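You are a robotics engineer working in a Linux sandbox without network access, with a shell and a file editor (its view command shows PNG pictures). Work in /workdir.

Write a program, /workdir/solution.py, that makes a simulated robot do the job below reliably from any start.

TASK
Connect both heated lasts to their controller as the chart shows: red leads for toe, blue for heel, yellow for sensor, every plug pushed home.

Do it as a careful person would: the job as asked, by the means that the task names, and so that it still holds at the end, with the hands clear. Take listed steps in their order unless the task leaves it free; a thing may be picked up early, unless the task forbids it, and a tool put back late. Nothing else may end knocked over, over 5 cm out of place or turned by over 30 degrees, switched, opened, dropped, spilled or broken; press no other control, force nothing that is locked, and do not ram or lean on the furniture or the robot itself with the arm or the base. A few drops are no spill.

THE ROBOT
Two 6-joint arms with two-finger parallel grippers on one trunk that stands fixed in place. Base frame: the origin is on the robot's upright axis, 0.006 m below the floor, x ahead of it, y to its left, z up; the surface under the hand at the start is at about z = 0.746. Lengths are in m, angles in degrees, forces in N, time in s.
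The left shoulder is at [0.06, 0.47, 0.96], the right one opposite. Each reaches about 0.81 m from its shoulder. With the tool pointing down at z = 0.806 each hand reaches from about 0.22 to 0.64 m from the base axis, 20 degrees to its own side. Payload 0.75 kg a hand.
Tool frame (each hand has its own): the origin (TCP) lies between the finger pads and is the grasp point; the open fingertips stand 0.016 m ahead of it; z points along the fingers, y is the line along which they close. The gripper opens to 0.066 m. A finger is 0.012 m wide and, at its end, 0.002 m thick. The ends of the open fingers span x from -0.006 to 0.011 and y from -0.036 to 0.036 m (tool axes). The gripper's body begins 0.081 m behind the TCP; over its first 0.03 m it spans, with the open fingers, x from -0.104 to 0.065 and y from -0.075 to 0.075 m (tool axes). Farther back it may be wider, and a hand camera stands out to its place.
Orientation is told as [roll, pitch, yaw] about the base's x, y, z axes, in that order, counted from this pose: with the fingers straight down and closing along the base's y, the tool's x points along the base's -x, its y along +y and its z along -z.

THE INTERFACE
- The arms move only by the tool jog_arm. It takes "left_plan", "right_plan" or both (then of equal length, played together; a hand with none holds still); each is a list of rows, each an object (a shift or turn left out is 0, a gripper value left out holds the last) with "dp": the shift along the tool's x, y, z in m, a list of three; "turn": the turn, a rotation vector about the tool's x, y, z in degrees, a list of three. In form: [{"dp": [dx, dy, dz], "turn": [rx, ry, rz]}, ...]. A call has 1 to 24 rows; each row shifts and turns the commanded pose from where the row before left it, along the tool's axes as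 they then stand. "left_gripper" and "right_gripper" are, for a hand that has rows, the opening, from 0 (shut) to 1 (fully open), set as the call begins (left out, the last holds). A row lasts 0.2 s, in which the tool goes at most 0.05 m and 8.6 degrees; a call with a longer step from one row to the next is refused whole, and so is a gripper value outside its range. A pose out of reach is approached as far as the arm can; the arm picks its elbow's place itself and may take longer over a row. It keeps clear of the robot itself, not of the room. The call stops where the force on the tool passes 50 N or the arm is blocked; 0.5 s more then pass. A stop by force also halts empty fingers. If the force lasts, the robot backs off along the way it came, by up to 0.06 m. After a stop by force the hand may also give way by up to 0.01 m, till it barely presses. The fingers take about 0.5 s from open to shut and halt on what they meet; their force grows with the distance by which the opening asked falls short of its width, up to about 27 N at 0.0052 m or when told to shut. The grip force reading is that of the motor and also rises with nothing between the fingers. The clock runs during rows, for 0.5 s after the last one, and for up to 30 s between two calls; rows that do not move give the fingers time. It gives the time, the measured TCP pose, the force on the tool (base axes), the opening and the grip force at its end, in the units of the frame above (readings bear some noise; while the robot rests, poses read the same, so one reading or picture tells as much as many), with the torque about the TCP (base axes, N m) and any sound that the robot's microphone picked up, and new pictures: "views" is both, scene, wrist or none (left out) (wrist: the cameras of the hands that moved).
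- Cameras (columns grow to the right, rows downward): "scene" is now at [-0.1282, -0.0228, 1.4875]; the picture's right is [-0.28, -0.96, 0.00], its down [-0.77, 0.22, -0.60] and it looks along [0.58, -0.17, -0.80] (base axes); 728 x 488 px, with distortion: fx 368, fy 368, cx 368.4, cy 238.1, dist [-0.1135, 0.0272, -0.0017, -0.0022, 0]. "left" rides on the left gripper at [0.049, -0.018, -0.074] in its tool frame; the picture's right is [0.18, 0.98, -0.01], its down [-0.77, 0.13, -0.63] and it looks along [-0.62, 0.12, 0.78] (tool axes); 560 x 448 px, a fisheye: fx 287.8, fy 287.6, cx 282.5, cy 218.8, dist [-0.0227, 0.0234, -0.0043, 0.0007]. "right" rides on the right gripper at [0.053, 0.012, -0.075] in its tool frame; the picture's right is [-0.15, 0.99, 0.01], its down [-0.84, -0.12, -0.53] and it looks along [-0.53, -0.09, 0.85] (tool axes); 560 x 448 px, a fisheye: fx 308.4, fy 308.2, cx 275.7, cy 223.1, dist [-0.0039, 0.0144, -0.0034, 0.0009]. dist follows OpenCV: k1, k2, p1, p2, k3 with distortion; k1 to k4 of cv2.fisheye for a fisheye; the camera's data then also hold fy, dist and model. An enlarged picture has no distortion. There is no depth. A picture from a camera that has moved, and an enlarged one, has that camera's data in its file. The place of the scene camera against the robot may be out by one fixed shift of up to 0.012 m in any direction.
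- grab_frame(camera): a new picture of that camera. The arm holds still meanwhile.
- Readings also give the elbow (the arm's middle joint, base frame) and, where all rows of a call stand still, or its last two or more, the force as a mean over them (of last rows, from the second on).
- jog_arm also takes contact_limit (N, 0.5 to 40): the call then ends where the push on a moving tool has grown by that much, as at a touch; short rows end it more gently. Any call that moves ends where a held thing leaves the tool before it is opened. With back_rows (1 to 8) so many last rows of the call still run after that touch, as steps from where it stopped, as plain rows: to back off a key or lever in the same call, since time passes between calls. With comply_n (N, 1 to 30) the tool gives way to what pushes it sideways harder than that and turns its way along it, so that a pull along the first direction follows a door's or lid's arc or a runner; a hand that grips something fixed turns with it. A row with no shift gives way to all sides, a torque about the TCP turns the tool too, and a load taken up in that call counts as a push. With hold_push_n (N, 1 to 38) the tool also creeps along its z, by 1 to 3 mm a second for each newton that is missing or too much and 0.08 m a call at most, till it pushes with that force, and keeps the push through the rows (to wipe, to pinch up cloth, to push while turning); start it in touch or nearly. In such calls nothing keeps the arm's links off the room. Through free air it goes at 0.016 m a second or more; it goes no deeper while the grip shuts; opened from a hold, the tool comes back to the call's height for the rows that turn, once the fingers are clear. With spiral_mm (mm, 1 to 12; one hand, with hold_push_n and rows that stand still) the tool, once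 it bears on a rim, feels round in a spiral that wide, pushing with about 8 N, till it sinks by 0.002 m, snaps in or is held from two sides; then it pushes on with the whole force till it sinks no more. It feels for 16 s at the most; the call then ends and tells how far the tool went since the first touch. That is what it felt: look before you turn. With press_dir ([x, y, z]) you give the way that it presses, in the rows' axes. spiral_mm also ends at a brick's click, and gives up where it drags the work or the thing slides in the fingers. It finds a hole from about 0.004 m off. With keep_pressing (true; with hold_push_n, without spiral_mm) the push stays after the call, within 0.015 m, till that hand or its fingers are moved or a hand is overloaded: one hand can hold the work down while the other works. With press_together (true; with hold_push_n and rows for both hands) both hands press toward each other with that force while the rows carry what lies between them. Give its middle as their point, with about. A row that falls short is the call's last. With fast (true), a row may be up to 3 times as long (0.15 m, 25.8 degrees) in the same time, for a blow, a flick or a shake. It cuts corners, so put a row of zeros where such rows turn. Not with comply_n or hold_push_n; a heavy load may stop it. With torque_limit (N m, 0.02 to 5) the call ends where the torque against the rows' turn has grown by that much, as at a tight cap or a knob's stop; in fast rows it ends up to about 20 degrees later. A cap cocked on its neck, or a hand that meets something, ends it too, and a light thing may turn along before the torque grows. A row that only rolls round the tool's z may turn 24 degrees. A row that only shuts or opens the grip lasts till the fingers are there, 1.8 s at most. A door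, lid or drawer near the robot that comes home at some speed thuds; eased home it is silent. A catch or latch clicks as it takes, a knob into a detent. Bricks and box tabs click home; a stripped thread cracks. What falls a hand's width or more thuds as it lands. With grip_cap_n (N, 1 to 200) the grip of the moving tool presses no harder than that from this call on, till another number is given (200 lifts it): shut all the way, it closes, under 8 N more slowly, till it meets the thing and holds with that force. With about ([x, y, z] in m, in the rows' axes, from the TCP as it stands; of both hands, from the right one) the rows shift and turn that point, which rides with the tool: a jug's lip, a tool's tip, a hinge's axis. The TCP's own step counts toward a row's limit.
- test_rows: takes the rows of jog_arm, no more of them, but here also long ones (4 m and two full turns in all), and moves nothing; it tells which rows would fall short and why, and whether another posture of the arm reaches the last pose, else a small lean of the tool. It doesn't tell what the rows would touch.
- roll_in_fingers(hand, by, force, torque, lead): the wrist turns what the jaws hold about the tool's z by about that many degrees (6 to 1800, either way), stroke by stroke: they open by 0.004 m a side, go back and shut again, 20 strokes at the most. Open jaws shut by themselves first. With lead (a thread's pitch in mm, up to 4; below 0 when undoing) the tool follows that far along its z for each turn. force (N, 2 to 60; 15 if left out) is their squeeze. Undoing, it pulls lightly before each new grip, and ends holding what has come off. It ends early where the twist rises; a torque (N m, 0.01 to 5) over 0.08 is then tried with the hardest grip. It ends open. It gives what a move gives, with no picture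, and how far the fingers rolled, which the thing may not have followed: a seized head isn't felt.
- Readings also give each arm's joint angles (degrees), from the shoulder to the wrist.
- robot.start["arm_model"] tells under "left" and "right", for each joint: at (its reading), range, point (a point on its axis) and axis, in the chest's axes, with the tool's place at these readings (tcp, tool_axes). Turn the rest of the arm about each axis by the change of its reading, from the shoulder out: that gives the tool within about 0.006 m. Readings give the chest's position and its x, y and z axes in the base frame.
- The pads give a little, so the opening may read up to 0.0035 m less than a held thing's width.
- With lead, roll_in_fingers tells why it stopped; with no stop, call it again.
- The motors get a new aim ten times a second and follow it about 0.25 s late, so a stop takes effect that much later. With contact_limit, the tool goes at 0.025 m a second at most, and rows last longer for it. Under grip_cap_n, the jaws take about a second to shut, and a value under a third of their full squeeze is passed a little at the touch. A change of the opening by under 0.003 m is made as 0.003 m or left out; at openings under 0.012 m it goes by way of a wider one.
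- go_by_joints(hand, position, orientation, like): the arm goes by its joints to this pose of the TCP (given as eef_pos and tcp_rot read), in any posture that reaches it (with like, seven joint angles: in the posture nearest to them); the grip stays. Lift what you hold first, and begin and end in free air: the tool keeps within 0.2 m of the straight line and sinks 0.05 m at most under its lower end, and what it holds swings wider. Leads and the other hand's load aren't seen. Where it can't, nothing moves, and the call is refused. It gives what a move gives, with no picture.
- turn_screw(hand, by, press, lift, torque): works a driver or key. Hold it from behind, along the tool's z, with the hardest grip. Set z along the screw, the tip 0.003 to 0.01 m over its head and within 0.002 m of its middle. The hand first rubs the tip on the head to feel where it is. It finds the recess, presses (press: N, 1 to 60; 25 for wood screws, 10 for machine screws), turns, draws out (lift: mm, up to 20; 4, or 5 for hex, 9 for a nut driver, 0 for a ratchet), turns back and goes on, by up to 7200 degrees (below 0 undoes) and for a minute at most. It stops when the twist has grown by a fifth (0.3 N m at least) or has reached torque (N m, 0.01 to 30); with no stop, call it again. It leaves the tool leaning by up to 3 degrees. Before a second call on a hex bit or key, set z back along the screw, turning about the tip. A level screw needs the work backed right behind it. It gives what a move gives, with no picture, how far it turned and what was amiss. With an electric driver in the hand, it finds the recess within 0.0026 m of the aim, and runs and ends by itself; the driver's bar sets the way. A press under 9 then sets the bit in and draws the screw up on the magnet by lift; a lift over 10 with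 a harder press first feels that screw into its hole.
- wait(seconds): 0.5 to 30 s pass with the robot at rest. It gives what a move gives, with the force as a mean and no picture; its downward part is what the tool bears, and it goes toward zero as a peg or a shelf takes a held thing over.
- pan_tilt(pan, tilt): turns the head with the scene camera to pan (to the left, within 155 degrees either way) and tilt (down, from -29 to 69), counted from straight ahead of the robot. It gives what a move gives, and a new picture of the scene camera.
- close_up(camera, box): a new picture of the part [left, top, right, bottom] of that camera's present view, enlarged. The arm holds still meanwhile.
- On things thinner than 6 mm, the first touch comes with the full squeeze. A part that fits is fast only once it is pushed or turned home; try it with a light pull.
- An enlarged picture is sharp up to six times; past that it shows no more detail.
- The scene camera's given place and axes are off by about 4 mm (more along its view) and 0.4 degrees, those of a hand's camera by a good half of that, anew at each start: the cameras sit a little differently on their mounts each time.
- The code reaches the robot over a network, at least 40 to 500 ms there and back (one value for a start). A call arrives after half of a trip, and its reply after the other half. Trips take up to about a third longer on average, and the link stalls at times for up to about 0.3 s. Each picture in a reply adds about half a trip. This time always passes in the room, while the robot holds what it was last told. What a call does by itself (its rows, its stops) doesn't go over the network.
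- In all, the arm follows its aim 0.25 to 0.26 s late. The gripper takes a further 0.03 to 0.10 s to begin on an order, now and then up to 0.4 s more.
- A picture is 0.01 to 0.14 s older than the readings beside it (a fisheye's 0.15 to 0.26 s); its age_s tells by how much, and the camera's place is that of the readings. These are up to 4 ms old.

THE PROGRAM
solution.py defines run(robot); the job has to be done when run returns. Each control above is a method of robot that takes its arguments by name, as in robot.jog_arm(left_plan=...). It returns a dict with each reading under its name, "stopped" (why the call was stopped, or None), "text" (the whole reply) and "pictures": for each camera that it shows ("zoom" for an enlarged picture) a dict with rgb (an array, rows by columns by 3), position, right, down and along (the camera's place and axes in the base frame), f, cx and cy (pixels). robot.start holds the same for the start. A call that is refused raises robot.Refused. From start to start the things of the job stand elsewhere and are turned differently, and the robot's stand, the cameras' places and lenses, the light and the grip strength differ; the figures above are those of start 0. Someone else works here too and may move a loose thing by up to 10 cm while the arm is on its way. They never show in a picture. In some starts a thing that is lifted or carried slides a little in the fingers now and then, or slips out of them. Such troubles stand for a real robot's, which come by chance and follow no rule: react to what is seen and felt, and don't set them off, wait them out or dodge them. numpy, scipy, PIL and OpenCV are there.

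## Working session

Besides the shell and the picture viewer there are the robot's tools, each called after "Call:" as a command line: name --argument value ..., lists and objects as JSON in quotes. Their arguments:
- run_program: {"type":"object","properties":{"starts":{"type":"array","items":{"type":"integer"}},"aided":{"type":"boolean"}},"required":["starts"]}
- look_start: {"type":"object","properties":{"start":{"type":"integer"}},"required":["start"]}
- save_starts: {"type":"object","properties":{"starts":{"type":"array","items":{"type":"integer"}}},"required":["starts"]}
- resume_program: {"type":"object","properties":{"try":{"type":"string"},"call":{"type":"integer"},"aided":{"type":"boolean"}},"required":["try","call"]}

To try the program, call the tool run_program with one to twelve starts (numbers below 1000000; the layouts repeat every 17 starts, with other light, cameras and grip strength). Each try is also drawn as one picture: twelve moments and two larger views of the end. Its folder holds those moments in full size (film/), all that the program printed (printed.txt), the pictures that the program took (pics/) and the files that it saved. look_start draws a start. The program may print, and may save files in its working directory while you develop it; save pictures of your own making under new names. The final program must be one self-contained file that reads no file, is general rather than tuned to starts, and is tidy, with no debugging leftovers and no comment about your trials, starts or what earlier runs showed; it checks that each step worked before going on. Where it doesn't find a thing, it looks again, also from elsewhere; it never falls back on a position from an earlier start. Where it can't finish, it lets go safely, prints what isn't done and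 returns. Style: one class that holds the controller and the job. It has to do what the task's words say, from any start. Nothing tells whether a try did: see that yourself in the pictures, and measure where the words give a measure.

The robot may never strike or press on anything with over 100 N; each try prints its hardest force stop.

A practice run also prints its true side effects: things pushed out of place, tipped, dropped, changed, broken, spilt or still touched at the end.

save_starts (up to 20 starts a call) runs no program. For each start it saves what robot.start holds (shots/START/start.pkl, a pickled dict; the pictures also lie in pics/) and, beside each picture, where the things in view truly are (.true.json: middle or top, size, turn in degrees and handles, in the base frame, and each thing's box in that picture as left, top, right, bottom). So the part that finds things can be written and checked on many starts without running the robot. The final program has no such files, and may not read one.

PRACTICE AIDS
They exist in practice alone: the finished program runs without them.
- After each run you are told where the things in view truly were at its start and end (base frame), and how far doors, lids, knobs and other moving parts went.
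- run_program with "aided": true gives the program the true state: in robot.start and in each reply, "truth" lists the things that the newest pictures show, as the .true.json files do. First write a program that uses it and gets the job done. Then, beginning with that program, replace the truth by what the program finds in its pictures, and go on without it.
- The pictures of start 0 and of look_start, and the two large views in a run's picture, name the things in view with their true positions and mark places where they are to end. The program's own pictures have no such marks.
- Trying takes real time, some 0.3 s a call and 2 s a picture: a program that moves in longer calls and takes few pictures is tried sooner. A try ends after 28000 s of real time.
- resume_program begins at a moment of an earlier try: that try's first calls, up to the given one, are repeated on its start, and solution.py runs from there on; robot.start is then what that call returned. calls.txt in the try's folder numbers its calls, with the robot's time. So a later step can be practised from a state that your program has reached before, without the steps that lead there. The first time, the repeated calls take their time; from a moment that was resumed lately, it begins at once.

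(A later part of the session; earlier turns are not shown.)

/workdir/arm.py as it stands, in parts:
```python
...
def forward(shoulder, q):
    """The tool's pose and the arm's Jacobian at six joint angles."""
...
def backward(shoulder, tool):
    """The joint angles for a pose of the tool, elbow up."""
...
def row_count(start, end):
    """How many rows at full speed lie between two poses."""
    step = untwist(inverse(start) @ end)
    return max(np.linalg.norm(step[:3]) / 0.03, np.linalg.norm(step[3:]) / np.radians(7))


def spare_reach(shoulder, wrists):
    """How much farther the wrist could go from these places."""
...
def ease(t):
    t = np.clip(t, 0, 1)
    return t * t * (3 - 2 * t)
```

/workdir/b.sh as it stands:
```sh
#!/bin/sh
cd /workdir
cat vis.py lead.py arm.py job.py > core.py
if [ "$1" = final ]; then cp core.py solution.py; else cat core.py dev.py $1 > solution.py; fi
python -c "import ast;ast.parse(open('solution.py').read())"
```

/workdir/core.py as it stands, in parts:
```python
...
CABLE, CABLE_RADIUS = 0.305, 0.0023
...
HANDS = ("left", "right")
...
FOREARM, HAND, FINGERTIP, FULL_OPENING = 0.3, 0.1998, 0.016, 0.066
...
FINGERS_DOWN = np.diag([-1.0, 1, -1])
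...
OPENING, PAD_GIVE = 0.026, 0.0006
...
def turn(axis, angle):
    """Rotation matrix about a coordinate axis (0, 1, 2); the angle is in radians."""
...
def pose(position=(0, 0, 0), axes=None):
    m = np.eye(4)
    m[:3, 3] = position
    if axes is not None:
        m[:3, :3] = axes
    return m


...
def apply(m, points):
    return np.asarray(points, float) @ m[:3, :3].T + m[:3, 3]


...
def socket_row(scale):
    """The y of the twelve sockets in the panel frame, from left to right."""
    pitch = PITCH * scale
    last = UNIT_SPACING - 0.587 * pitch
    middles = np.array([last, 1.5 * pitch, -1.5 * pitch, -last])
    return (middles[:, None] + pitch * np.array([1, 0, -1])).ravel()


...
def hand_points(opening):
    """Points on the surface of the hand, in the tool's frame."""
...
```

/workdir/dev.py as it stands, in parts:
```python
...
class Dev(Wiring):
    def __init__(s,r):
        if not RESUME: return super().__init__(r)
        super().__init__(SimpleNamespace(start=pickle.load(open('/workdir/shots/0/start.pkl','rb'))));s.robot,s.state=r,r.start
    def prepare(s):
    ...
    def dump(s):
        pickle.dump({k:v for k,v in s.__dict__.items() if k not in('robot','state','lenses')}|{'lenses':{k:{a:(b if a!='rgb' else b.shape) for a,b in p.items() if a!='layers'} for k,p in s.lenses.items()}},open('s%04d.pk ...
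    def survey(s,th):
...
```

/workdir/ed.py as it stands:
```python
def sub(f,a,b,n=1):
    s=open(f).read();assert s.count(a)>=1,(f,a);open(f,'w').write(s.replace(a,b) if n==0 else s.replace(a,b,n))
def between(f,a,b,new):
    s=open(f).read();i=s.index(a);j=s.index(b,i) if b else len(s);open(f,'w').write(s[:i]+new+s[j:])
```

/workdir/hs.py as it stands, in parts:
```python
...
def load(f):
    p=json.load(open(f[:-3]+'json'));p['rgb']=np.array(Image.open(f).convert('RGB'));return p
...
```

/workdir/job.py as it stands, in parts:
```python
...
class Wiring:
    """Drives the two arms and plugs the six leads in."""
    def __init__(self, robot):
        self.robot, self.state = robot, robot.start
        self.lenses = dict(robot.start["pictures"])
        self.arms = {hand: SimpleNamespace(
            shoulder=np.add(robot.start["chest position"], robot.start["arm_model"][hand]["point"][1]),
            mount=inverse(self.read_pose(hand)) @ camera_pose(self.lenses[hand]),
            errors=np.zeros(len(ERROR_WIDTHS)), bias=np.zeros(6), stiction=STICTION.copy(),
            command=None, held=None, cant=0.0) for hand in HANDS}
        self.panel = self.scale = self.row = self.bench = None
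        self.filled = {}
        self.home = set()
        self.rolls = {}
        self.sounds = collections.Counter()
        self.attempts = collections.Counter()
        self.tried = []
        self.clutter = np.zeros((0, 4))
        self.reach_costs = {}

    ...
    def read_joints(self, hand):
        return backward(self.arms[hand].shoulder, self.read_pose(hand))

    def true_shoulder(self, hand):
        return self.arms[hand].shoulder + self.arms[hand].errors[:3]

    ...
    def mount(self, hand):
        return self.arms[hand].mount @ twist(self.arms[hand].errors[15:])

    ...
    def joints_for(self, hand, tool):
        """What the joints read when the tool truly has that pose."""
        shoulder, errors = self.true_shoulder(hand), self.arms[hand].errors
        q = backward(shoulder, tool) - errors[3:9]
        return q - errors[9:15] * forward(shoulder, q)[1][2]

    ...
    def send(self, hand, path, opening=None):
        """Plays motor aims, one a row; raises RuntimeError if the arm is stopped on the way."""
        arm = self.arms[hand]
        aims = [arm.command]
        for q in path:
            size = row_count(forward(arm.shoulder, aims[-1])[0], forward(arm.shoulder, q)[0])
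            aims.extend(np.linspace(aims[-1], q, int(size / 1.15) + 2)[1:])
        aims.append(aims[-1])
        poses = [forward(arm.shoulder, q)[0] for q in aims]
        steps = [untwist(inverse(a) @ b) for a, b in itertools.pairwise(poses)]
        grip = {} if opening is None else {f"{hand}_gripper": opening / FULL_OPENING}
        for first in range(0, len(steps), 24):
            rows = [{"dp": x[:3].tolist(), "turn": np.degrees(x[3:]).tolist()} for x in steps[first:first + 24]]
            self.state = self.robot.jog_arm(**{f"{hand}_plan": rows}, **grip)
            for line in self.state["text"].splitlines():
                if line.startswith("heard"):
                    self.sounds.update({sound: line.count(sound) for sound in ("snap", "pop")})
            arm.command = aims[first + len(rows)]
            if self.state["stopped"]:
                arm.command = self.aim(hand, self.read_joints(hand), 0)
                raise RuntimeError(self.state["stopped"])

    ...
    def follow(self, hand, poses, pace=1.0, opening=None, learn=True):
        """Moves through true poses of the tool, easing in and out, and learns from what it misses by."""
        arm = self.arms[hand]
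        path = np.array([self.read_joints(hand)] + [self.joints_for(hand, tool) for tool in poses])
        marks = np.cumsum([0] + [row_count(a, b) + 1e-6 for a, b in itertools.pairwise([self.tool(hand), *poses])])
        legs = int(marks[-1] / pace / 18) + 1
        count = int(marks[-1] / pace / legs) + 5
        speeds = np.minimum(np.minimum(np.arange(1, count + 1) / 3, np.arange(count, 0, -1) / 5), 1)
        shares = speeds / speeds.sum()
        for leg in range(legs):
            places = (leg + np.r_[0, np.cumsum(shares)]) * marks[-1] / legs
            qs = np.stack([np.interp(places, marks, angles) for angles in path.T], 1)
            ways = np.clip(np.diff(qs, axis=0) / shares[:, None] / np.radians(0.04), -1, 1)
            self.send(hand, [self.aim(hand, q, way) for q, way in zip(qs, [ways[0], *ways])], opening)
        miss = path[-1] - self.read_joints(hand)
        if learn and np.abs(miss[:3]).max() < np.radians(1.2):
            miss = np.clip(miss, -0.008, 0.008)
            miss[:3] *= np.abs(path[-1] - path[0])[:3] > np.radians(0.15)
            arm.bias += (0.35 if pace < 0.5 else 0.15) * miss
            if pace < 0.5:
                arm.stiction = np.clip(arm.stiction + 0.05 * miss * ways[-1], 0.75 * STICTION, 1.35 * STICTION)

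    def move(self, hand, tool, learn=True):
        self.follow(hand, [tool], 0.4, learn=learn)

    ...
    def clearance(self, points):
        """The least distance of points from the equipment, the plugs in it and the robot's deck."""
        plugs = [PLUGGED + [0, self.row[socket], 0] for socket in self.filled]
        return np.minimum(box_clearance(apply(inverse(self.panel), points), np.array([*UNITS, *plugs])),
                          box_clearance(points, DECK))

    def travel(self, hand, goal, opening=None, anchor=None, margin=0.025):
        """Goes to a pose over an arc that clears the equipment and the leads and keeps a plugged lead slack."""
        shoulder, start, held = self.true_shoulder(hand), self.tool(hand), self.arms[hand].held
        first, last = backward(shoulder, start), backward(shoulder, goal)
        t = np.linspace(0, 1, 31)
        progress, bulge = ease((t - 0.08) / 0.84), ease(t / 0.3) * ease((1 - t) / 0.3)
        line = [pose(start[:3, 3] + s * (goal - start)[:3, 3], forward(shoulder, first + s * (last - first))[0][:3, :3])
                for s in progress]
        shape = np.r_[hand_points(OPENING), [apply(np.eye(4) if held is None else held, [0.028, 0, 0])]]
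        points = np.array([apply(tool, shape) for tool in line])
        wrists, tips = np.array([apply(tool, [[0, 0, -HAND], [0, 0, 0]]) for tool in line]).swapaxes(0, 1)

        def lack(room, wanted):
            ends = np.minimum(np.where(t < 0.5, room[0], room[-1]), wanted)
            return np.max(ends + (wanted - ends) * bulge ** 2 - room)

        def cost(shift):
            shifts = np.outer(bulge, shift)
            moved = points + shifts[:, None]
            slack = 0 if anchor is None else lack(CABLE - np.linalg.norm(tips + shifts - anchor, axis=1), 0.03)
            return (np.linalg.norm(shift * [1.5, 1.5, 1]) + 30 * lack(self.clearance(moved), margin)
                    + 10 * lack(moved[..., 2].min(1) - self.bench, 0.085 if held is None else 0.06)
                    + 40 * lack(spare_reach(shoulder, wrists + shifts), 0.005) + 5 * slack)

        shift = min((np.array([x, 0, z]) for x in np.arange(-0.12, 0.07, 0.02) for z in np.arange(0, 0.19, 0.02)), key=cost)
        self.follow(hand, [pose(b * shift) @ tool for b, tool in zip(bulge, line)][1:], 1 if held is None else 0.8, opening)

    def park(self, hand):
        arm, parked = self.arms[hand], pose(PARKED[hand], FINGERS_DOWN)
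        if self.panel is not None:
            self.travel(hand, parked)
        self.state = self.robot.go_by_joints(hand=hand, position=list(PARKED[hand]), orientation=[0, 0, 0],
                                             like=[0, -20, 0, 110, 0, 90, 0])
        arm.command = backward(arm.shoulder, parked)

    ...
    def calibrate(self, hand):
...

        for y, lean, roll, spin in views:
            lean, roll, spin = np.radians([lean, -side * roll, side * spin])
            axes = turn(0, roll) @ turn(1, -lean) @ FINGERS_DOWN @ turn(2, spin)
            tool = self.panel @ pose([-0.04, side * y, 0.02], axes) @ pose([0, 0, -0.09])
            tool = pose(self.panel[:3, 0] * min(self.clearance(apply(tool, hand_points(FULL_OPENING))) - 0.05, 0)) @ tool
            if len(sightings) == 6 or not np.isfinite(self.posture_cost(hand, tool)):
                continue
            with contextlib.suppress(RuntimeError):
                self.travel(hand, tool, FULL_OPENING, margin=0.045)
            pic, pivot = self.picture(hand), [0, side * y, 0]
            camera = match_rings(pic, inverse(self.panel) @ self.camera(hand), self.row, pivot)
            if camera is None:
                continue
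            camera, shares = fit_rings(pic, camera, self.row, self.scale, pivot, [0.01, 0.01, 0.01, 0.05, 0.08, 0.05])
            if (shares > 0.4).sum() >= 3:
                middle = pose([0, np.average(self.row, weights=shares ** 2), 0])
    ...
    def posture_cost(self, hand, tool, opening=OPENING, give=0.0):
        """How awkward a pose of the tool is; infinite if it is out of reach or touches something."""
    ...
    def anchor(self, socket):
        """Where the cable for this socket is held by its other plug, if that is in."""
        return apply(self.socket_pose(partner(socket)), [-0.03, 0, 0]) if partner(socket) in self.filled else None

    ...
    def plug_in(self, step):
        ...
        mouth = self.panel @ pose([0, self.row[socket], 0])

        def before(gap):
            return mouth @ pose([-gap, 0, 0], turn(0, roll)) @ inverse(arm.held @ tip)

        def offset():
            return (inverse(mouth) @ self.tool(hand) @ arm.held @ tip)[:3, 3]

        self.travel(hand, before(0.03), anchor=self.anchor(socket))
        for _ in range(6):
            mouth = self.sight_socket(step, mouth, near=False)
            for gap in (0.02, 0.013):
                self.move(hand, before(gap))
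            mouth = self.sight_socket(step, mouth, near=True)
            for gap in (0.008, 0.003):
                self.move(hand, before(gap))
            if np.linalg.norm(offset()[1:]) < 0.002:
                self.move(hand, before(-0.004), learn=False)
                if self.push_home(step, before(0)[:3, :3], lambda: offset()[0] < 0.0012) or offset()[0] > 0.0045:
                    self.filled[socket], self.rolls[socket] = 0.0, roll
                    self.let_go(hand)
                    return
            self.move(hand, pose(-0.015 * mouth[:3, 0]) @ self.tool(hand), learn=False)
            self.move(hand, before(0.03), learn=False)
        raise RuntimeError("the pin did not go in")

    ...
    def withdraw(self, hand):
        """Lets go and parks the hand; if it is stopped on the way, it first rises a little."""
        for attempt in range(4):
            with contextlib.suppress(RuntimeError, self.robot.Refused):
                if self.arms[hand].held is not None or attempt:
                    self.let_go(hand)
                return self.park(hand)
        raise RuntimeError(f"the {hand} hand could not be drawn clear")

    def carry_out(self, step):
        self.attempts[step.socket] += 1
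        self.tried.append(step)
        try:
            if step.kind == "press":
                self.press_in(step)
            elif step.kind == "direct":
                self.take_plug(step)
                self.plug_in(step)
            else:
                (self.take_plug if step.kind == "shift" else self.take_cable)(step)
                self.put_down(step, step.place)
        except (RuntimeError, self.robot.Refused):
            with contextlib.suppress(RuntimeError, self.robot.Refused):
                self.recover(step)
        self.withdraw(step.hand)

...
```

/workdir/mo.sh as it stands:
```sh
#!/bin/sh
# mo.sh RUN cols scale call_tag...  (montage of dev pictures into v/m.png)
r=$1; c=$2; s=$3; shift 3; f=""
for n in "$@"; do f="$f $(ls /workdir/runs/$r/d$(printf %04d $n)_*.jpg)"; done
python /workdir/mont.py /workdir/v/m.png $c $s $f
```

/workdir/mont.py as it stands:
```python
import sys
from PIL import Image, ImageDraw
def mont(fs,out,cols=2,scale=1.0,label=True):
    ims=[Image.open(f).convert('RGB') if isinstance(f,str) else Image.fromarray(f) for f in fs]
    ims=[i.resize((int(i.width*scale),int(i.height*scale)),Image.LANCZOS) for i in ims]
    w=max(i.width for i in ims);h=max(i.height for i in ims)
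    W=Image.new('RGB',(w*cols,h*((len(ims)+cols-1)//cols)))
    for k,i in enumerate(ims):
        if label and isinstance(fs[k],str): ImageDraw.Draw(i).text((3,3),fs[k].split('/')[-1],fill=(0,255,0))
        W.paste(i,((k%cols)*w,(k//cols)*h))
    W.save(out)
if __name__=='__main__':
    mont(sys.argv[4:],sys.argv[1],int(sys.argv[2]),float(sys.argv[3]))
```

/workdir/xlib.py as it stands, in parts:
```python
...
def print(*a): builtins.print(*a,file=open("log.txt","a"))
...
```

View /workdir/v/m.png

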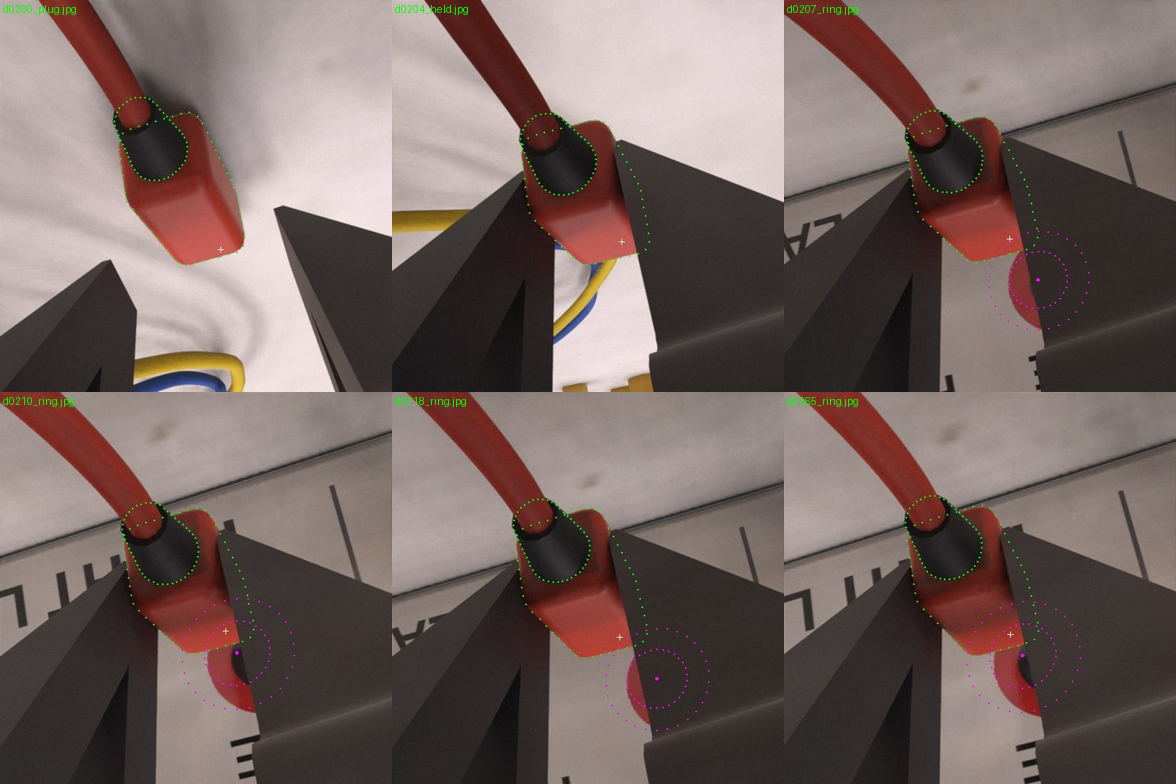

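```bash
cd /workdir && ls shots | tr '\n' ' '; cat > an16.py <<'E'
from hs import *
np.set_printoptions(precision=0,suppress=True,linewidth=200)
for k in sorted(map(int,__import__('os').listdir('shots'))):
    w=Wiring(SimpleNamespace(start=pickle.load(open('shots/%d/start.pkl'%k,'rb'))))
    print(k,[w.arms[h].mount[:3,3]*1e3 for h in HANDS],end=' | ')
print()
w=Wiring(SimpleNamespace(start=pickle.load(open('shots/9/start.pkl','rb'))))
w.panel=pose([.5276,-.0524,.7872],turn(2,np.radians(-4)));w.scale=.972;w.row=socket_row(w.scale);w.bench=w.panel[2,3]-.04*w.scale
hand='right';side=-1
def view(y,lean,roll,spin):
    lean, roll, spin = np.radians([lean, -side * roll, side * spin])
    axes = turn(0, roll) @ turn(1, -lean) @ FINGERS_DOWN @ turn(2, spin)
    tool = w.panel @ pose([-0.04, side * y, 0.02], axes) @ pose([0, 0, -0.09])
    return pose(w.panel[:3, 0] * min(w.clearance(apply(tool, hand_points(FULL_OPENING))) - 0.05, 0)) @ tool
views = ((0.25, 40, 0, 0), (0.1, 45, 25, 45), (0.07, 50, 10, -40), (0.27, 25, -15, -45), (0.24, 30, 5, 60),
                 (0.12, 35, 30, 0), (0.26, 50, -20, 10), (0.2, 45, 20, -20), (0.14, 50, 15, 20), (0.28, 40, 20, 30))
for v in views: print(v,w.posture_cost(hand,view(*v)),np.degrees(w.joints_for(hand,view(*v))))
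E
python an16.py
```

```text
0 1 10 11 12 13 14 15 16 2 3 4 5 6 7 8 9 0 [array([ 51., -18., -73.]), array([ 53.,  11., -76.])] | 1 [array([ 53., -13., -70.]), array([ 54.,  16., -75.])] | 2 [array([ 49., -17., -69.]), array([ 45.,  13., -70.])] | 3 [array([ 48., -19., -73.]), array([ 54.,  19., -74.])] | 4 [array([ 50., -15., -74.]), array([ 56.,  15., -76.])] | 5 [array([ 54., -20., -74.]), array([ 52.,  10., -70.])] | 6 [array([ 51., -13., -70.]), array([ 54.,  19., -73.])] | 7 [array([ 55., -14., -71.]), array([ 55.,  20., -74.])] | 8 [array([ 47., -19., -72.]), array([ 52.,  14., -71.])] | 9 [array([ 54., -18., -70.]), array([ 47.,  17., -72.])] | 10 [array([ 48., -15., -69.]), array([ 47.,  14., -72.])] | 11 [array([ 47., -15., -70.]), array([ 44.,  14., -70.])] | 12 [array([ 54., -11., -70.]), array([ 53.,   9., -72.])] | 13 [array([ 55., -20., -74.]), array([ 50.,  13., -71.])] | 14 [array([ 55., -11., -74.]), array([ 44.,  13., -70.])] | 15 [array([ 50., -21., -71.]), array([ 46.,  11., -70.])] | 16 [array([ 50., -11., -74.]), array([ 52.,   8., -73.])] | 
(0.25, 40, 0, 0) 0.0 [ 39.   6. 132. -70.  28. 103.]
(0.1, 45, 25, 45) 0.0 [  50.   17.  126. -108.   25.  119.]
(0.07, 50, 10, -40) inf [ 59.  25. 111. -79.  40. 171.]
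(0.27, 25, -15, -45) 0.0 [ 38.  13. 113. -37.  50. 107.]
(0.24, 30, 5, 60) 0.0 [ 33.   5. 125. -33.  26.   5.]
(0.12, 35, 30, 0) inf [  38.   12.  128. -132.    6. -177.]
(0.26, 50, -20, 10) 0.0 [ 51.  16. 130. -81.  50. 101.]
(0.2, 45, 20, -20) inf [  39.    7.  139. -124.   21. -171.]
(0.14, 50, 15, 20) 0.0 [  52.   16.  128. -101.   34.  133.]
(0.28, 40, 20, 30) inf [  20.   -0.  145. -172.    9.  173.]
```

```bash
cd /workdir && python - <<'E'
from ed import *
between('job.py',"    def travel(","    def park(",'''    def travel(self, hand, goal, opening=None, anchor=None, margin=0.025):
        """Goes to a pose over an arc that clears the equipment and the leads and keeps a plugged lead slack."""
        shoulder, held = self.true_shoulder(hand), self.arms[hand].held
        shape = np.r_[hand_points(OPENING), [apply(np.eye(4) if held is None else held, [0.028, 0, 0])]]

        def lack(room, wanted):
            ends = np.minimum(np.where(PROGRESS < 0.5, room[0], room[-1]), wanted)
            return np.max(ends + (wanted - ends) * BULGE ** 2 - room)

        def cost(arc):
            points = np.array([apply(tool, shape) for tool in arc.tools])
            slack = 0 if anchor is None else lack(CABLE - np.linalg.norm(arc.tools[:, :3, 3] - anchor, axis=1), 0.03)
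            return (np.linalg.norm(arc.shift * [1.5, 1.5, 1]) + 30 * lack(self.clearance(points), margin)
                    + 10 * lack(points[..., 2].min(1) - self.bench, 0.085 if held is None else 0.06)
                    + 40 * lack(arc.spare, 0.005) + 5 * slack)

        best = min(arcs(shoulder, self.tool(hand), goal), key=cost)
        self.follow(hand, best.tools[1:], 1 if held is None else 0.8, opening)

''')
s=open('arm.py').read()
s+='''

# How far along and how far aside the tool is at even steps of an arc.
PROGRESS = ease(np.linspace(-0.095, 1.095, 31))
BULGE = ease(np.linspace(0, 3.33, 31)) * ease(np.linspace(3.33, 0, 31))


def arcs(shoulder, start, goal):
    """Ways of the tool between two poses that bulge by various shifts and never flip the wrist."""
    first, last = backward(shoulder, start), backward(shoulder, goal)
    even = first + np.outer(PROGRESS, last - first)
    line = [pose(start[:3, 3] + s * (goal - start)[:3, 3], forward(shoulder, q)[0][:3, :3])
            for s, q in zip(PROGRESS, even)]
    for x, z in itertools.product(np.arange(-0.12, 0.07, 0.02), np.arange(0, 0.19, 0.02)):
        shift = np.array([x, 0, z])
        tools = np.array([pose(b * shift) @ tool for b, tool in zip(BULGE, line)])
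        spare = spare_reach(shoulder, tools[:, :3, 3] - HAND * tools[:, :3, 2])
        qs = np.array([backward(shoulder, tool) for tool in tools])
        if np.abs(np.diff(qs, axis=0)).max() > 0.6 or qs[:, 4].min() < 0.14 or np.abs(qs).max() > 3:
            tools = np.array([forward(shoulder, q)[0] for q in np.c_[qs[:, :3], even[:, 3:]]])
        yield SimpleNamespace(shift=shift, tools=tools, spare=spare)
'''
open('arm.py','w').write(s)
sub('job.py',"""        for q in path:
            size = row_count(forward(arm.shoulder, aims[-1])[0], forward(arm.shoulder, q)[0])
""","""        for q in np.unwrap([arm.command, *path], axis=0)[1:]:
            size = row_count(forward(arm.shoulder, aims[-1])[0], forward(arm.shoulder, q)[0])
            size = max(size, 4 * np.abs(q - aims[-1]).max())
""")
sub('job.py',"path = np.array([self.read_joints(hand)] + [self.joints_for(hand, tool) for tool in poses])","path = np.unwrap([self.read_joints(hand)] + [self.joints_for(hand, tool) for tool in poses], axis=0)")
sub('job.py',"""        self.robot, self.state = robot, robot.start
""","""        self.robot, self.state = robot, robot.start
        self.setbacks = (RuntimeError, robot.Refused)
""")
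sub('job.py',"suppress(RuntimeError, self.robot.Refused)","suppress(*self.setbacks)",0)
sub('job.py',"suppress(RuntimeError)","suppress(*self.setbacks)",0)
sub('job.py',"except (RuntimeError, self.robot.Refused)","except self.setbacks",0)
sub('job.py',"""        self.travel(hand, before(0.03), anchor=self.anchor(socket))
""","""        def lookout():
            return before(0.03) @ pose([0, 0.5 * self.mount(hand)[1, 3], 0])

        self.travel(hand, lookout(), anchor=self.anchor(socket))
""")
sub('job.py',"self.move(hand, before(0.03), learn=False)","self.move(hand, lookout(), learn=False)")
sub('dev.py',"'rb'))));s.robot","'rb')),Refused=r.Refused));s.robot")
sub('dev.py',"not in('robot','state','lenses')","not in('robot','state','lenses','setbacks')")
sub('hs.py',"'rb'))))\n","'rb')),Refused=ValueError))\n")
sub('an16.py',"'rb'))))\n","'rb')),Refused=ValueError))\n",0)
E
./b.sh; cat >> an16.py <<'E'
import time
a,b=view(*views[4]),view(*views[6])
for a,b in ((views[4],views[6]),(views[4],views[5]),(views[5],views[6])):
  a,b=view(*a),view(*b)
  w.tool=lambda h:a
  def fol(h,poses,*k): print(np.degrees([w.joints_for(h,p) for p in poses])[::3].T[3:])
  w.follow=fol;t=time.time();w.travel(hand,b,margin=.045);print(time.time()-t)
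E
python an16.py | tail -12
```

```text
[[-33. -34. -36. -40. -47. -55. -64. -73. -79. -81.]
 [ 26.  26.  29.  33.  38.  42.  45.  48.  49.  50.]
 [  5.   6.  12.  22.  36.  53.  71.  86.  97. 101.]]
0.2819061279296875
[[ -33.  -34.  -42.  -55.  -71.  -89. -106. -120. -129. -132.]
 [  26.   25.   24.   21.   18.   15.   12.    9.    7.    6.]
 [   5.    3.  -11.  -35.  -65.  -97. -128. -154. -172. -177.]]
0.46370768547058105
[[-132. -132. -128. -121. -113. -103.  -95.  -87.  -82.  -81.]
 [   6.    7.   10.   16.   23.   31.   38.   44.   49.   50.]
 [-177. -174. -153. -117.  -71.  -22.   26.   66.   93.  101.]]
0.45817041397094727
```

Call:
run_program --starts '[8,9,10,11,12,13,14,15,16]' --aided true

```text
start 8: the program ran to its end; ended at 701 s after 373 calls; force stops 0; side effects: none; picture: runs/021_start8/film.png
truly, at the start (base frame, m): red lead middle [0.289, 0.283, 0.736]; red plug middle [0.292, 0.454, 0.74], turned -109.0 degrees; red plug middle [0.291, 0.113, 0.74], turned -11.0 degrees; blue lead middle [0.347, 0.193, 0.738]; blue plug middle [0.36, 0.352, 0.74], turned -131.0 degrees; blue plug middle [0.433, 0.05, 0.74], turned 173.0 degrees; yellow lead middle [0.348, 0.266, 0.736]; yellow plug middle [0.396, 0.436, 0.74], turned -38.0 degrees; yellow plug middle [0.336, 0.092, 0.74], turned -114.0 degrees; red lead middle [0.309, -0.183, 0.736]; red plug middle [0.254, -0.038, 0.74], turned -9.0 degrees; red plug middle [0.254, -0.329, 0.74], turned -171.0 degrees; blue lead middle [0.448, -0.212, 0.736]; blue plug middle [0.426, -0.039, 0.74], turned -64.0 degrees; blue plug middle [0.456, -0.385, 0.74], turned -142.0 degrees; yellow lead middle [0.38, -0.281, 0.736]
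truly, at the end (base frame, m): red lead middle [0.406, 0.219, 0.762]; red plug middle [0.489, 0.312, 0.777], turned -10.0 degrees; red plug middle [0.488, 0.122, 0.777], turned 167.0 degrees; blue lead middle [0.407, 0.168, 0.76]; blue plug middle [0.489, 0.265, 0.777], turned 22.0 degrees; blue plug middle [0.488, 0.074, 0.777], turned 120.0 degrees; yellow lead middle [0.406, 0.123, 0.759]; yellow plug middle [0.491, 0.217, 0.777], turned 7.0 degrees; yellow plug middle [0.491, 0.026, 0.777], turned 147.0 degrees; red lead middle [0.408, -0.125, 0.763]; red plug middle [0.488, -0.021, 0.777], turned 3.0 degrees; red plug middle [0.487, -0.212, 0.777], turned 104.0 degrees; blue lead middle [0.407, -0.168, 0.76]; blue plug middle [0.488, -0.069, 0.777], turned 29.0 degrees; blue plug middle [0.488, -0.26, 0.777], turned 131.0 degrees; yellow lead middle [0.405, -0.213, 0.763]
All twelve plugs are home.

start 9: the program ran to its end; ended at 757 s after 401 calls; force stops 0; side effects: none; picture: runs/021_start9/film.png
truly, at the start (base frame, m): red lead middle [0.361, 0.228, 0.753]; red plug middle [0.399, 0.391, 0.756], turned 164.0 degrees; red plug middle [0.342, 0.061, 0.756], turned -15.0 degrees; blue lead middle [0.517, 0.16, 0.751]; blue plug middle [0.514, 0.332, 0.754], turned -58.0 degrees; blue plug middle [0.517, -0.014, 0.754], turned -112.0 degrees; yellow lead middle [0.355, 0.179, 0.752]; yellow plug middle [0.346, 0.354, 0.755], turned -73.0 degrees; yellow plug middle [0.343, 0.003, 0.754], turned -141.0 degrees; red lead middle [0.36, -0.261, 0.752]; red plug middle [0.382, -0.091, 0.755], turned -78.0 degrees; red plug middle [0.328, -0.431, 0.754], turned -32.0 degrees; blue lead middle [0.383, -0.212, 0.757]; blue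 plug middle [0.47, -0.103, 0.755], turned -159.0 degrees; blue plug middle [0.44, -0.339, 0.755], turned -44.0 degrees; yellow lead middle [0.365, -0.3, 0.753]
truly, at the end (base frame, m): red lead middle [0.452, 0.166, 0.774]; red plug middle [0.537, 0.255, 0.789], turned 3.0 degrees; red plug middle [0.524, 0.059, 0.789], turned 131.0 degrees; blue lead middle [0.449, 0.119, 0.771]; blue plug middle [0.534, 0.211, 0.789], turned -56.0 degrees; blue plug middle [0.521, 0.014, 0.789], turned -135.0 degrees; yellow lead middle [0.445, 0.074, 0.773]; yellow plug middle [0.533, 0.166, 0.789], turned -52.0 degrees; yellow plug middle [0.52, -0.031, 0.789], turned 94.0 degrees; red lead middle [0.431, -0.166, 0.774]; red plug middle [0.515, -0.075, 0.789], turned -13.0 degrees; red plug middle [0.502, -0.272, 0.789], turned 119.0 degrees; blue lead middle [0.428, -0.216, 0.772]; blue plug middle [0.513, -0.12, 0.789], turned -18.0 degrees; blue plug middle [0.499, -0.317, 0.789], turned 148.0 degrees; yellow lead middle [0.423, -0.258, 0.775]
All twelve plugs are home.

start 10: the program ran to its end; ended at 723 s after 397 calls; force stops 0; side effects: none; picture: runs/021_start10/film.png
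truly, at the start (base frame, m): red lead middle [0.309, 0.189, 0.748]; red plug middle [0.249, 0.352, 0.752], turned -53.0 degrees; red plug middle [0.388, 0.034, 0.752], turned -76.0 degrees; blue lead middle [0.315, 0.299, 0.748]; blue plug middle [0.326, 0.469, 0.752], turned -98.0 degrees; blue plug middle [0.369, 0.143, 0.752], turned -78.0 degrees; yellow lead middle [0.425, 0.297, 0.748]; yellow plug middle [0.399, 0.463, 0.752], turned 64.0 degrees; yellow plug middle [0.501, 0.146, 0.752], turned -89.0 degrees; red lead middle [0.496, -0.215, 0.75]; red plug middle [0.522, -0.044, 0.752], turned 38.0 degrees; red plug middle [0.515, -0.388, 0.752], turned -77.0 degrees; blue lead middle [0.495, -0.209, 0.749]; blue plug middle [0.465, -0.047, 0.752], turned -61.0 degrees; blue plug middle [0.558, -0.35, 0.752], turned -34.0 degrees; yellow lead middle [0.312, -0.241, 0.748]
truly, at the end (base frame, m): red lead middle [0.413, 0.232, 0.775]; red plug middle [0.484, 0.336, 0.789], turned 83.0 degrees; red plug middle [0.507, 0.147, 0.788], turned 175.0 degrees; blue lead middle [0.419, 0.186, 0.772]; blue plug middle [0.489, 0.289, 0.789], turned 26.0 degrees; blue plug middle [0.513, 0.1, 0.789], turned 172.0 degrees; yellow lead middle [0.427, 0.148, 0.774]; yellow plug middle [0.497, 0.242, 0.789], turned -47.0 degrees; yellow plug middle [0.521, 0.053, 0.789], turned -83.0 degrees; red lead middle [0.454, -0.1, 0.772]; red plug middle [0.524, 0.005, 0.789], turned 45.0 degrees; red plug middle [0.547, -0.185, 0.789], turned -121.0 degrees; blue lead middle [0.466, -0.154, 0.769]; blue plug middle [0.53, -0.042, 0.789], turned -8.0 degrees; blue plug middle [0.553, -0.232, 0.789], turned 115.0 degrees; yellow lead middle [0.466, -0.198, 0.776]
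All twelve plugs are home.

start 11: the program ran to its end; ended at 870 s after 394 calls; force stops 0; side effects: none; picture: runs/021_start11/film.png
truly, at the start (base frame, m): red lead middle [0.288, 0.172, 0.741]; red plug middle [0.271, 0.342, 0.745], turned -39.0 degrees; red plug middle [0.235, 0.012, 0.745], turned -126.0 degrees; blue lead middle [0.403, 0.223, 0.742]; blue plug middle [0.409, 0.391, 0.745], turned -90.0 degrees; blue plug middle [0.454, 0.064, 0.745], turned -118.0 degrees; yellow lead middle [0.361, 0.22, 0.741]; yellow plug middle [0.369, 0.398, 0.745], turned -71.0 degrees; yellow plug middle [0.342, 0.044, 0.745], turned -136.0 degrees; red lead middle [0.295, -0.263, 0.741]; red plug middle [0.267, -0.093, 0.745], turned -59.0 degrees; red plug middle [0.269, -0.432, 0.745], turned 162.0 degrees; blue lead middle [0.44, -0.298, 0.742]; blue plug middle [0.462, -0.138, 0.746], turned -132.0 degrees; blue plug middle [0.451, -0.471, 0.745], turned -129.0 degrees; yellow lead middle [0.398, -0.176, 0.741]
truly, at the end (base frame, m): red lead middle [0.385, 0.203, 0.771]; red plug middle [0.462, 0.305, 0.782], turned 68.0 degrees; red plug middle [0.476, 0.114, 0.782], turned 149.0 degrees; blue lead middle [0.391, 0.155, 0.767]; blue plug middle [0.465, 0.258, 0.782], turned 27.0 degrees; blue plug middle [0.48, 0.067, 0.782], turned -5.0 degrees; yellow lead middle [0.394, 0.108, 0.769]; yellow plug middle [0.471, 0.211, 0.782], turned 63.0 degrees; yellow plug middle [0.486, 0.02, 0.782], turned 164.0 degrees; red lead middle [0.414, -0.133, 0.768]; red plug middle [0.488, -0.027, 0.782], turned -17.0 degrees; red plug middle [0.503, -0.219, 0.782], turned 132.0 degrees; blue lead middle [0.421, -0.179, 0.764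]; blue plug middle [0.492, -0.074, 0.782], turned 15.0 degrees; blue plug middle [0.506, -0.266, 0.782], turned -115.0 degrees; yellow lead middle [0.421, -0.224, 0.767]
All twelve plugs are home.

start 12: the program ran to its end; ended at 1124 s after 553 calls; force stops 0; side effects: none; picture: runs/021_start12/film.png
truly, at the start (base frame, m): red lead middle [0.303, 0.15, 0.73]; red plug middle [0.388, 0.291, 0.738], turned -135.0 degrees; red plug middle [0.291, -0.013, 0.738], turned 70.0 degrees; blue lead middle [0.501, 0.133, 0.736]; blue plug middle [0.603, 0.272, 0.738], turned 176.0 degrees; blue plug middle [0.421, -0.02, 0.738], turned 23.0 degrees; yellow lead middle [0.518, 0.182, 0.734]; yellow plug middle [0.56, 0.351, 0.738], turned -142.0 degrees; yellow plug middle [0.501, 0.01, 0.738], turned -101.0 degrees; red lead middle [0.363, -0.292, 0.734]; red plug middle [0.422, -0.128, 0.738], turned -89.0 degrees; red plug middle [0.298, -0.45, 0.738], turned -130.0 degrees; blue lead middle [0.333, -0.216, 0.734]; blue plug middle [0.401, -0.056, 0.738], turned -56.0 degrees; blue plug middle [0.282, -0.383, 0.738], turned -133.0 degrees; yellow lead middle [0.441, -0.337, 0.734]
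truly, at the end (base frame, m): red lead middle [0.502, 0.138, 0.761]; red plug middle [0.602, 0.206, 0.774], turned -15.0 degrees; red plug middle [0.554, 0.018, 0.774], turned 162.0 degrees; blue lead middle [0.49, 0.088, 0.755]; blue plug middle [0.591, 0.162, 0.774], turned -51.0 degrees; blue plug middle [0.543, -0.026, 0.774], turned 82.0 degrees; yellow lead middle [0.478, 0.043, 0.756]; yellow plug middle [0.581, 0.116, 0.774], turned -43.0 degrees; yellow plug middle [0.534, -0.072, 0.774], turned 76.0 degrees; red lead middle [0.419, -0.2, 0.755]; red plug middle [0.52, -0.116, 0.774], turned -75.0 degrees; red plug middle [0.471, -0.303, 0.774], turned 140.0 degrees; blue lead middle [0.408, -0.233, 0.754]; blue plug middle [0.508, -0.161, 0.774], turned -104.0 degrees; blue plug middle [0.46, -0.348, 0.774], turned 162.0 degrees; yellow lead middle [0.397, -0.281, 0.758]
All twelve plugs are home.

start 13: the program ran to its end; ended at 763 s after 400 calls; force stops 0; side effects: none; picture: runs/021_start13/film.png
truly, at the start (base frame, m): red lead middle [0.367, 0.242, 0.752]; red plug middle [0.337, 0.385, 0.756], turned -52.0 degrees; red plug middle [0.283, 0.101, 0.756], turned -127.0 degrees; blue lead middle [0.5, 0.339, 0.752]; blue plug middle [0.516, 0.506, 0.756], turned -110.0 degrees; blue plug middle [0.522, 0.171, 0.756], turned -145.0 degrees; yellow lead middle [0.422, 0.251, 0.752]; yellow plug middle [0.444, 0.426, 0.756], turned -159.0 degrees; yellow plug middle [0.421, 0.077, 0.756], turned -95.0 degrees; red lead middle [0.387, -0.131, 0.752]; red plug middle [0.456, 0.028, 0.756], turned -107.0 degrees; red plug middle [0.331, -0.296, 0.756], turned -111.0 degrees; blue lead middle [0.397, -0.272, 0.752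]; blue plug middle [0.441, -0.107, 0.756], turned -69.0 degrees; blue plug middle [0.407, -0.442, 0.756], turned -113.0 degrees; yellow lead middle [0.314, -0.176, 0.752]
truly, at the end (base frame, m): red lead middle [0.458, 0.235, 0.779]; red plug middle [0.547, 0.331, 0.793], turned -94.0 degrees; red plug middle [0.529, 0.139, 0.793], turned -164.0 degrees; blue lead middle [0.453, 0.196, 0.774]; blue plug middle [0.542, 0.284, 0.793], turned 38.0 degrees; blue plug middle [0.525, 0.093, 0.792], turned 102.0 degrees; yellow lead middle [0.448, 0.144, 0.776]; yellow plug middle [0.54, 0.236, 0.793], turned 38.0 degrees; yellow plug middle [0.523, 0.045, 0.793], turned 138.0 degrees; red lead middle [0.426, -0.087, 0.778]; red plug middle [0.515, -0.001, 0.793], turned 81.0 degrees; red plug middle [0.498, -0.193, 0.793], turned -160.0 degrees; blue lead middle [0.421, -0.138, 0.776]; blue plug middle [0.51, -0.048, 0.793], turned -35.0 degrees; blue plug middle [0.494, -0.239, 0.793], turned 102.0 degrees; yellow lead middle [0.416, -0.185, 0.781]
All twelve plugs are home.

start 14: the program ran to its end; ended at 882 s after 433 calls; force stops 0; side effects: none; picture: runs/021_start14/film.png
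truly, at the start (base frame, m): red lead middle [0.353, 0.196, 0.737]; red plug middle [0.403, 0.363, 0.741], turned -95.0 degrees; red plug middle [0.312, 0.026, 0.741], turned -150.0 degrees; blue lead middle [0.478, 0.159, 0.739]; blue plug middle [0.526, 0.315, 0.742], turned -130.0 degrees; blue plug middle [0.513, -0.006, 0.741], turned -134.0 degrees; yellow lead middle [0.468, 0.296, 0.737]; yellow plug middle [0.431, 0.466, 0.741], turned -17.0 degrees; yellow plug middle [0.513, 0.13, 0.741], turned -129.0 degrees; red lead middle [0.354, -0.193, 0.741]; red plug middle [0.302, -0.033, 0.741], turned -69.0 degrees; red plug middle [0.31, -0.342, 0.741], turned -139.0 degrees; blue lead middle [0.491, -0.248, 0.737]; blue plug middle [0.451, -0.085, 0.741], turned -55.0 degrees; blue plug middle [0.486, -0.421, 0.741], turned -111.0 degrees; yellow lead middle [0.362, -0.244, 0.737]
truly, at the end (base frame, m): red lead middle [0.457, 0.211, 0.765]; red plug middle [0.537, 0.311, 0.776], turned 30.0 degrees; red plug middle [0.54, 0.115, 0.776], turned -144.0 degrees; blue lead middle [0.46, 0.168, 0.76]; blue plug middle [0.538, 0.266, 0.776], turned 82.0 degrees; blue plug middle [0.541, 0.07, 0.776], turned -112.0 degrees; yellow lead middle [0.462, 0.129, 0.762]; yellow plug middle [0.541, 0.22, 0.776], turned 18.0 degrees; yellow plug middle [0.544, 0.025, 0.776], turned -168.0 degrees; red lead middle [0.462, -0.119, 0.764]; red plug middle [0.543, -0.021, 0.776], turned 7.0 degrees; red plug middle [0.545, -0.216, 0.776], turned 143.0 degrees; blue lead middle [0.464, -0.164, 0.76]; blue plug middle [0.543, -0.066, 0.776], turned 9.0 degrees; blue plug middle [0.545, -0.262, 0.776], turned 173.0 degrees; yellow lead middle [0.465, -0.208, 0.762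]
All twelve plugs are home.

start 15: the program ran to its end; ended at 831 s after 436 calls; force stops 0; side effects: none; picture: runs/021_start15/film.png
truly, at the start (base frame, m): red lead middle [0.228, 0.035, 0.753]; red plug middle [0.198, 0.196, 0.757], turned -91.0 degrees; red plug middle [0.32, -0.102, 0.757], turned -47.0 degrees; blue lead middle [0.447, 0.165, 0.753]; blue plug middle [0.359, 0.312, 0.757], turned -38.0 degrees; blue plug middle [0.468, -0.002, 0.757], turned -89.0 degrees; yellow lead middle [0.416, -0.009, 0.753]; yellow plug middle [0.409, 0.168, 0.757], turned -13.0 degrees; yellow plug middle [0.477, -0.167, 0.757], turned -81.0 degrees; red lead middle [0.415, -0.293, 0.753]; red plug middle [0.352, -0.129, 0.757], turned -83.0 degrees; red plug middle [0.472, -0.456, 0.757], turned -70.0 degrees; blue lead middle [0.528, -0.359, 0.753]; blue plug middle [0.451, -0.206, 0.757], turned -42.0 degrees; blue plug middle [0.563, -0.53, 0.757], turned -90.0 degrees; yellow lead middle [0.36, -0.377, 0.753]
truly, at the end (base frame, m): red lead middle [0.393, 0.081, 0.782]; red plug middle [0.45, 0.193, 0.795], turned 135.0 degrees; red plug middle [0.498, 0.009, 0.794], turned -80.0 degrees; blue lead middle [0.406, 0.034, 0.778]; blue plug middle [0.462, 0.147, 0.794], turned 58.0 degrees; blue plug middle [0.51, -0.037, 0.794], turned -115.0 degrees; yellow lead middle [0.419, -0.009, 0.777]; yellow plug middle [0.477, 0.101, 0.794], turned 48.0 degrees; yellow plug middle [0.524, -0.083, 0.794], turned -123.0 degrees; red lead middle [0.48, -0.241, 0.778]; red plug middle [0.535, -0.13, 0.794], turned 47.0 degrees; red plug middle [0.583, -0.314, 0.794], turned -76.0 degrees; blue lead middle [0.493, -0.288,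 0.775]; blue plug middle [0.547, -0.176, 0.794], turned 22.0 degrees; blue plug middle [0.595, -0.36, 0.794], turned 148.0 degrees; yellow lead middle [0.504, -0.335, 0.778]
All twelve plugs are home.

start 16: the program ran to its end; ended at 1028 s after 467 calls; force stops 0; side effects: none; picture: runs/021_start16/film.png
truly, at the start (base frame, m): red lead middle [0.428, 0.166, 0.739]; red plug middle [0.475, 0.321, 0.743], turned -101.0 degrees; red plug middle [0.47, 0.004, 0.743], turned -90.0 degrees; blue lead middle [0.506, 0.055, 0.739]; blue plug middle [0.513, 0.23, 0.743], turned -88.0 degrees; blue plug middle [0.488, -0.118, 0.743], turned -122.0 degrees; yellow lead middle [0.289, 0.112, 0.739]; yellow plug middle [0.354, 0.258, 0.743], turned -89.0 degrees; yellow plug middle [0.349, -0.021, 0.743], turned -74.0 degrees; red lead middle [0.358, -0.217, 0.74]; red plug middle [0.363, -0.058, 0.743], turned 173.0 degrees; red plug middle [0.424, -0.35, 0.743], turned 23.0 degrees; blue lead middle [0.483, -0.242, 0.739]; blue plug middle [0.419, -0.089, 0.743], turned -34.0 degrees; blue plug middle [0.452, -0.403, 0.743], turned -148.0 degrees; yellow lead middle [0.352, -0.347, 0.741]
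truly, at the end (base frame, m): red lead middle [0.46, 0.103, 0.764]; red plug middle [0.548, 0.194, 0.778], turned 0.0 degrees; red plug middle [0.534, -0.001, 0.778], turned 166.0 degrees; blue lead middle [0.459, 0.061, 0.762]; blue plug middle [0.545, 0.149, 0.778], turned 0.0 degrees; blue plug middle [0.531, -0.046, 0.778], turned 89.0 degrees; yellow lead middle [0.453, 0.009, 0.768]; yellow plug middle [0.544, 0.104, 0.778], turned -58.0 degrees; yellow plug middle [0.53, -0.091, 0.778], turned -147.0 degrees; red lead middle [0.44, -0.232, 0.762]; red plug middle [0.524, -0.137, 0.778], turned 25.0 degrees; red plug middle [0.509, -0.331, 0.778], turned 156.0 degrees; blue lead middle [0.434, -0.275, 0.76]; blue plug middle [0.521, -0.182, 0.778], turned 55.0 degrees; blue plug middle [0.506, -0.377, 0.778], turned 166.0 degrees; yellow lead middle [0.43, -0.317, 0.762]
All twelve plugs are home.
```

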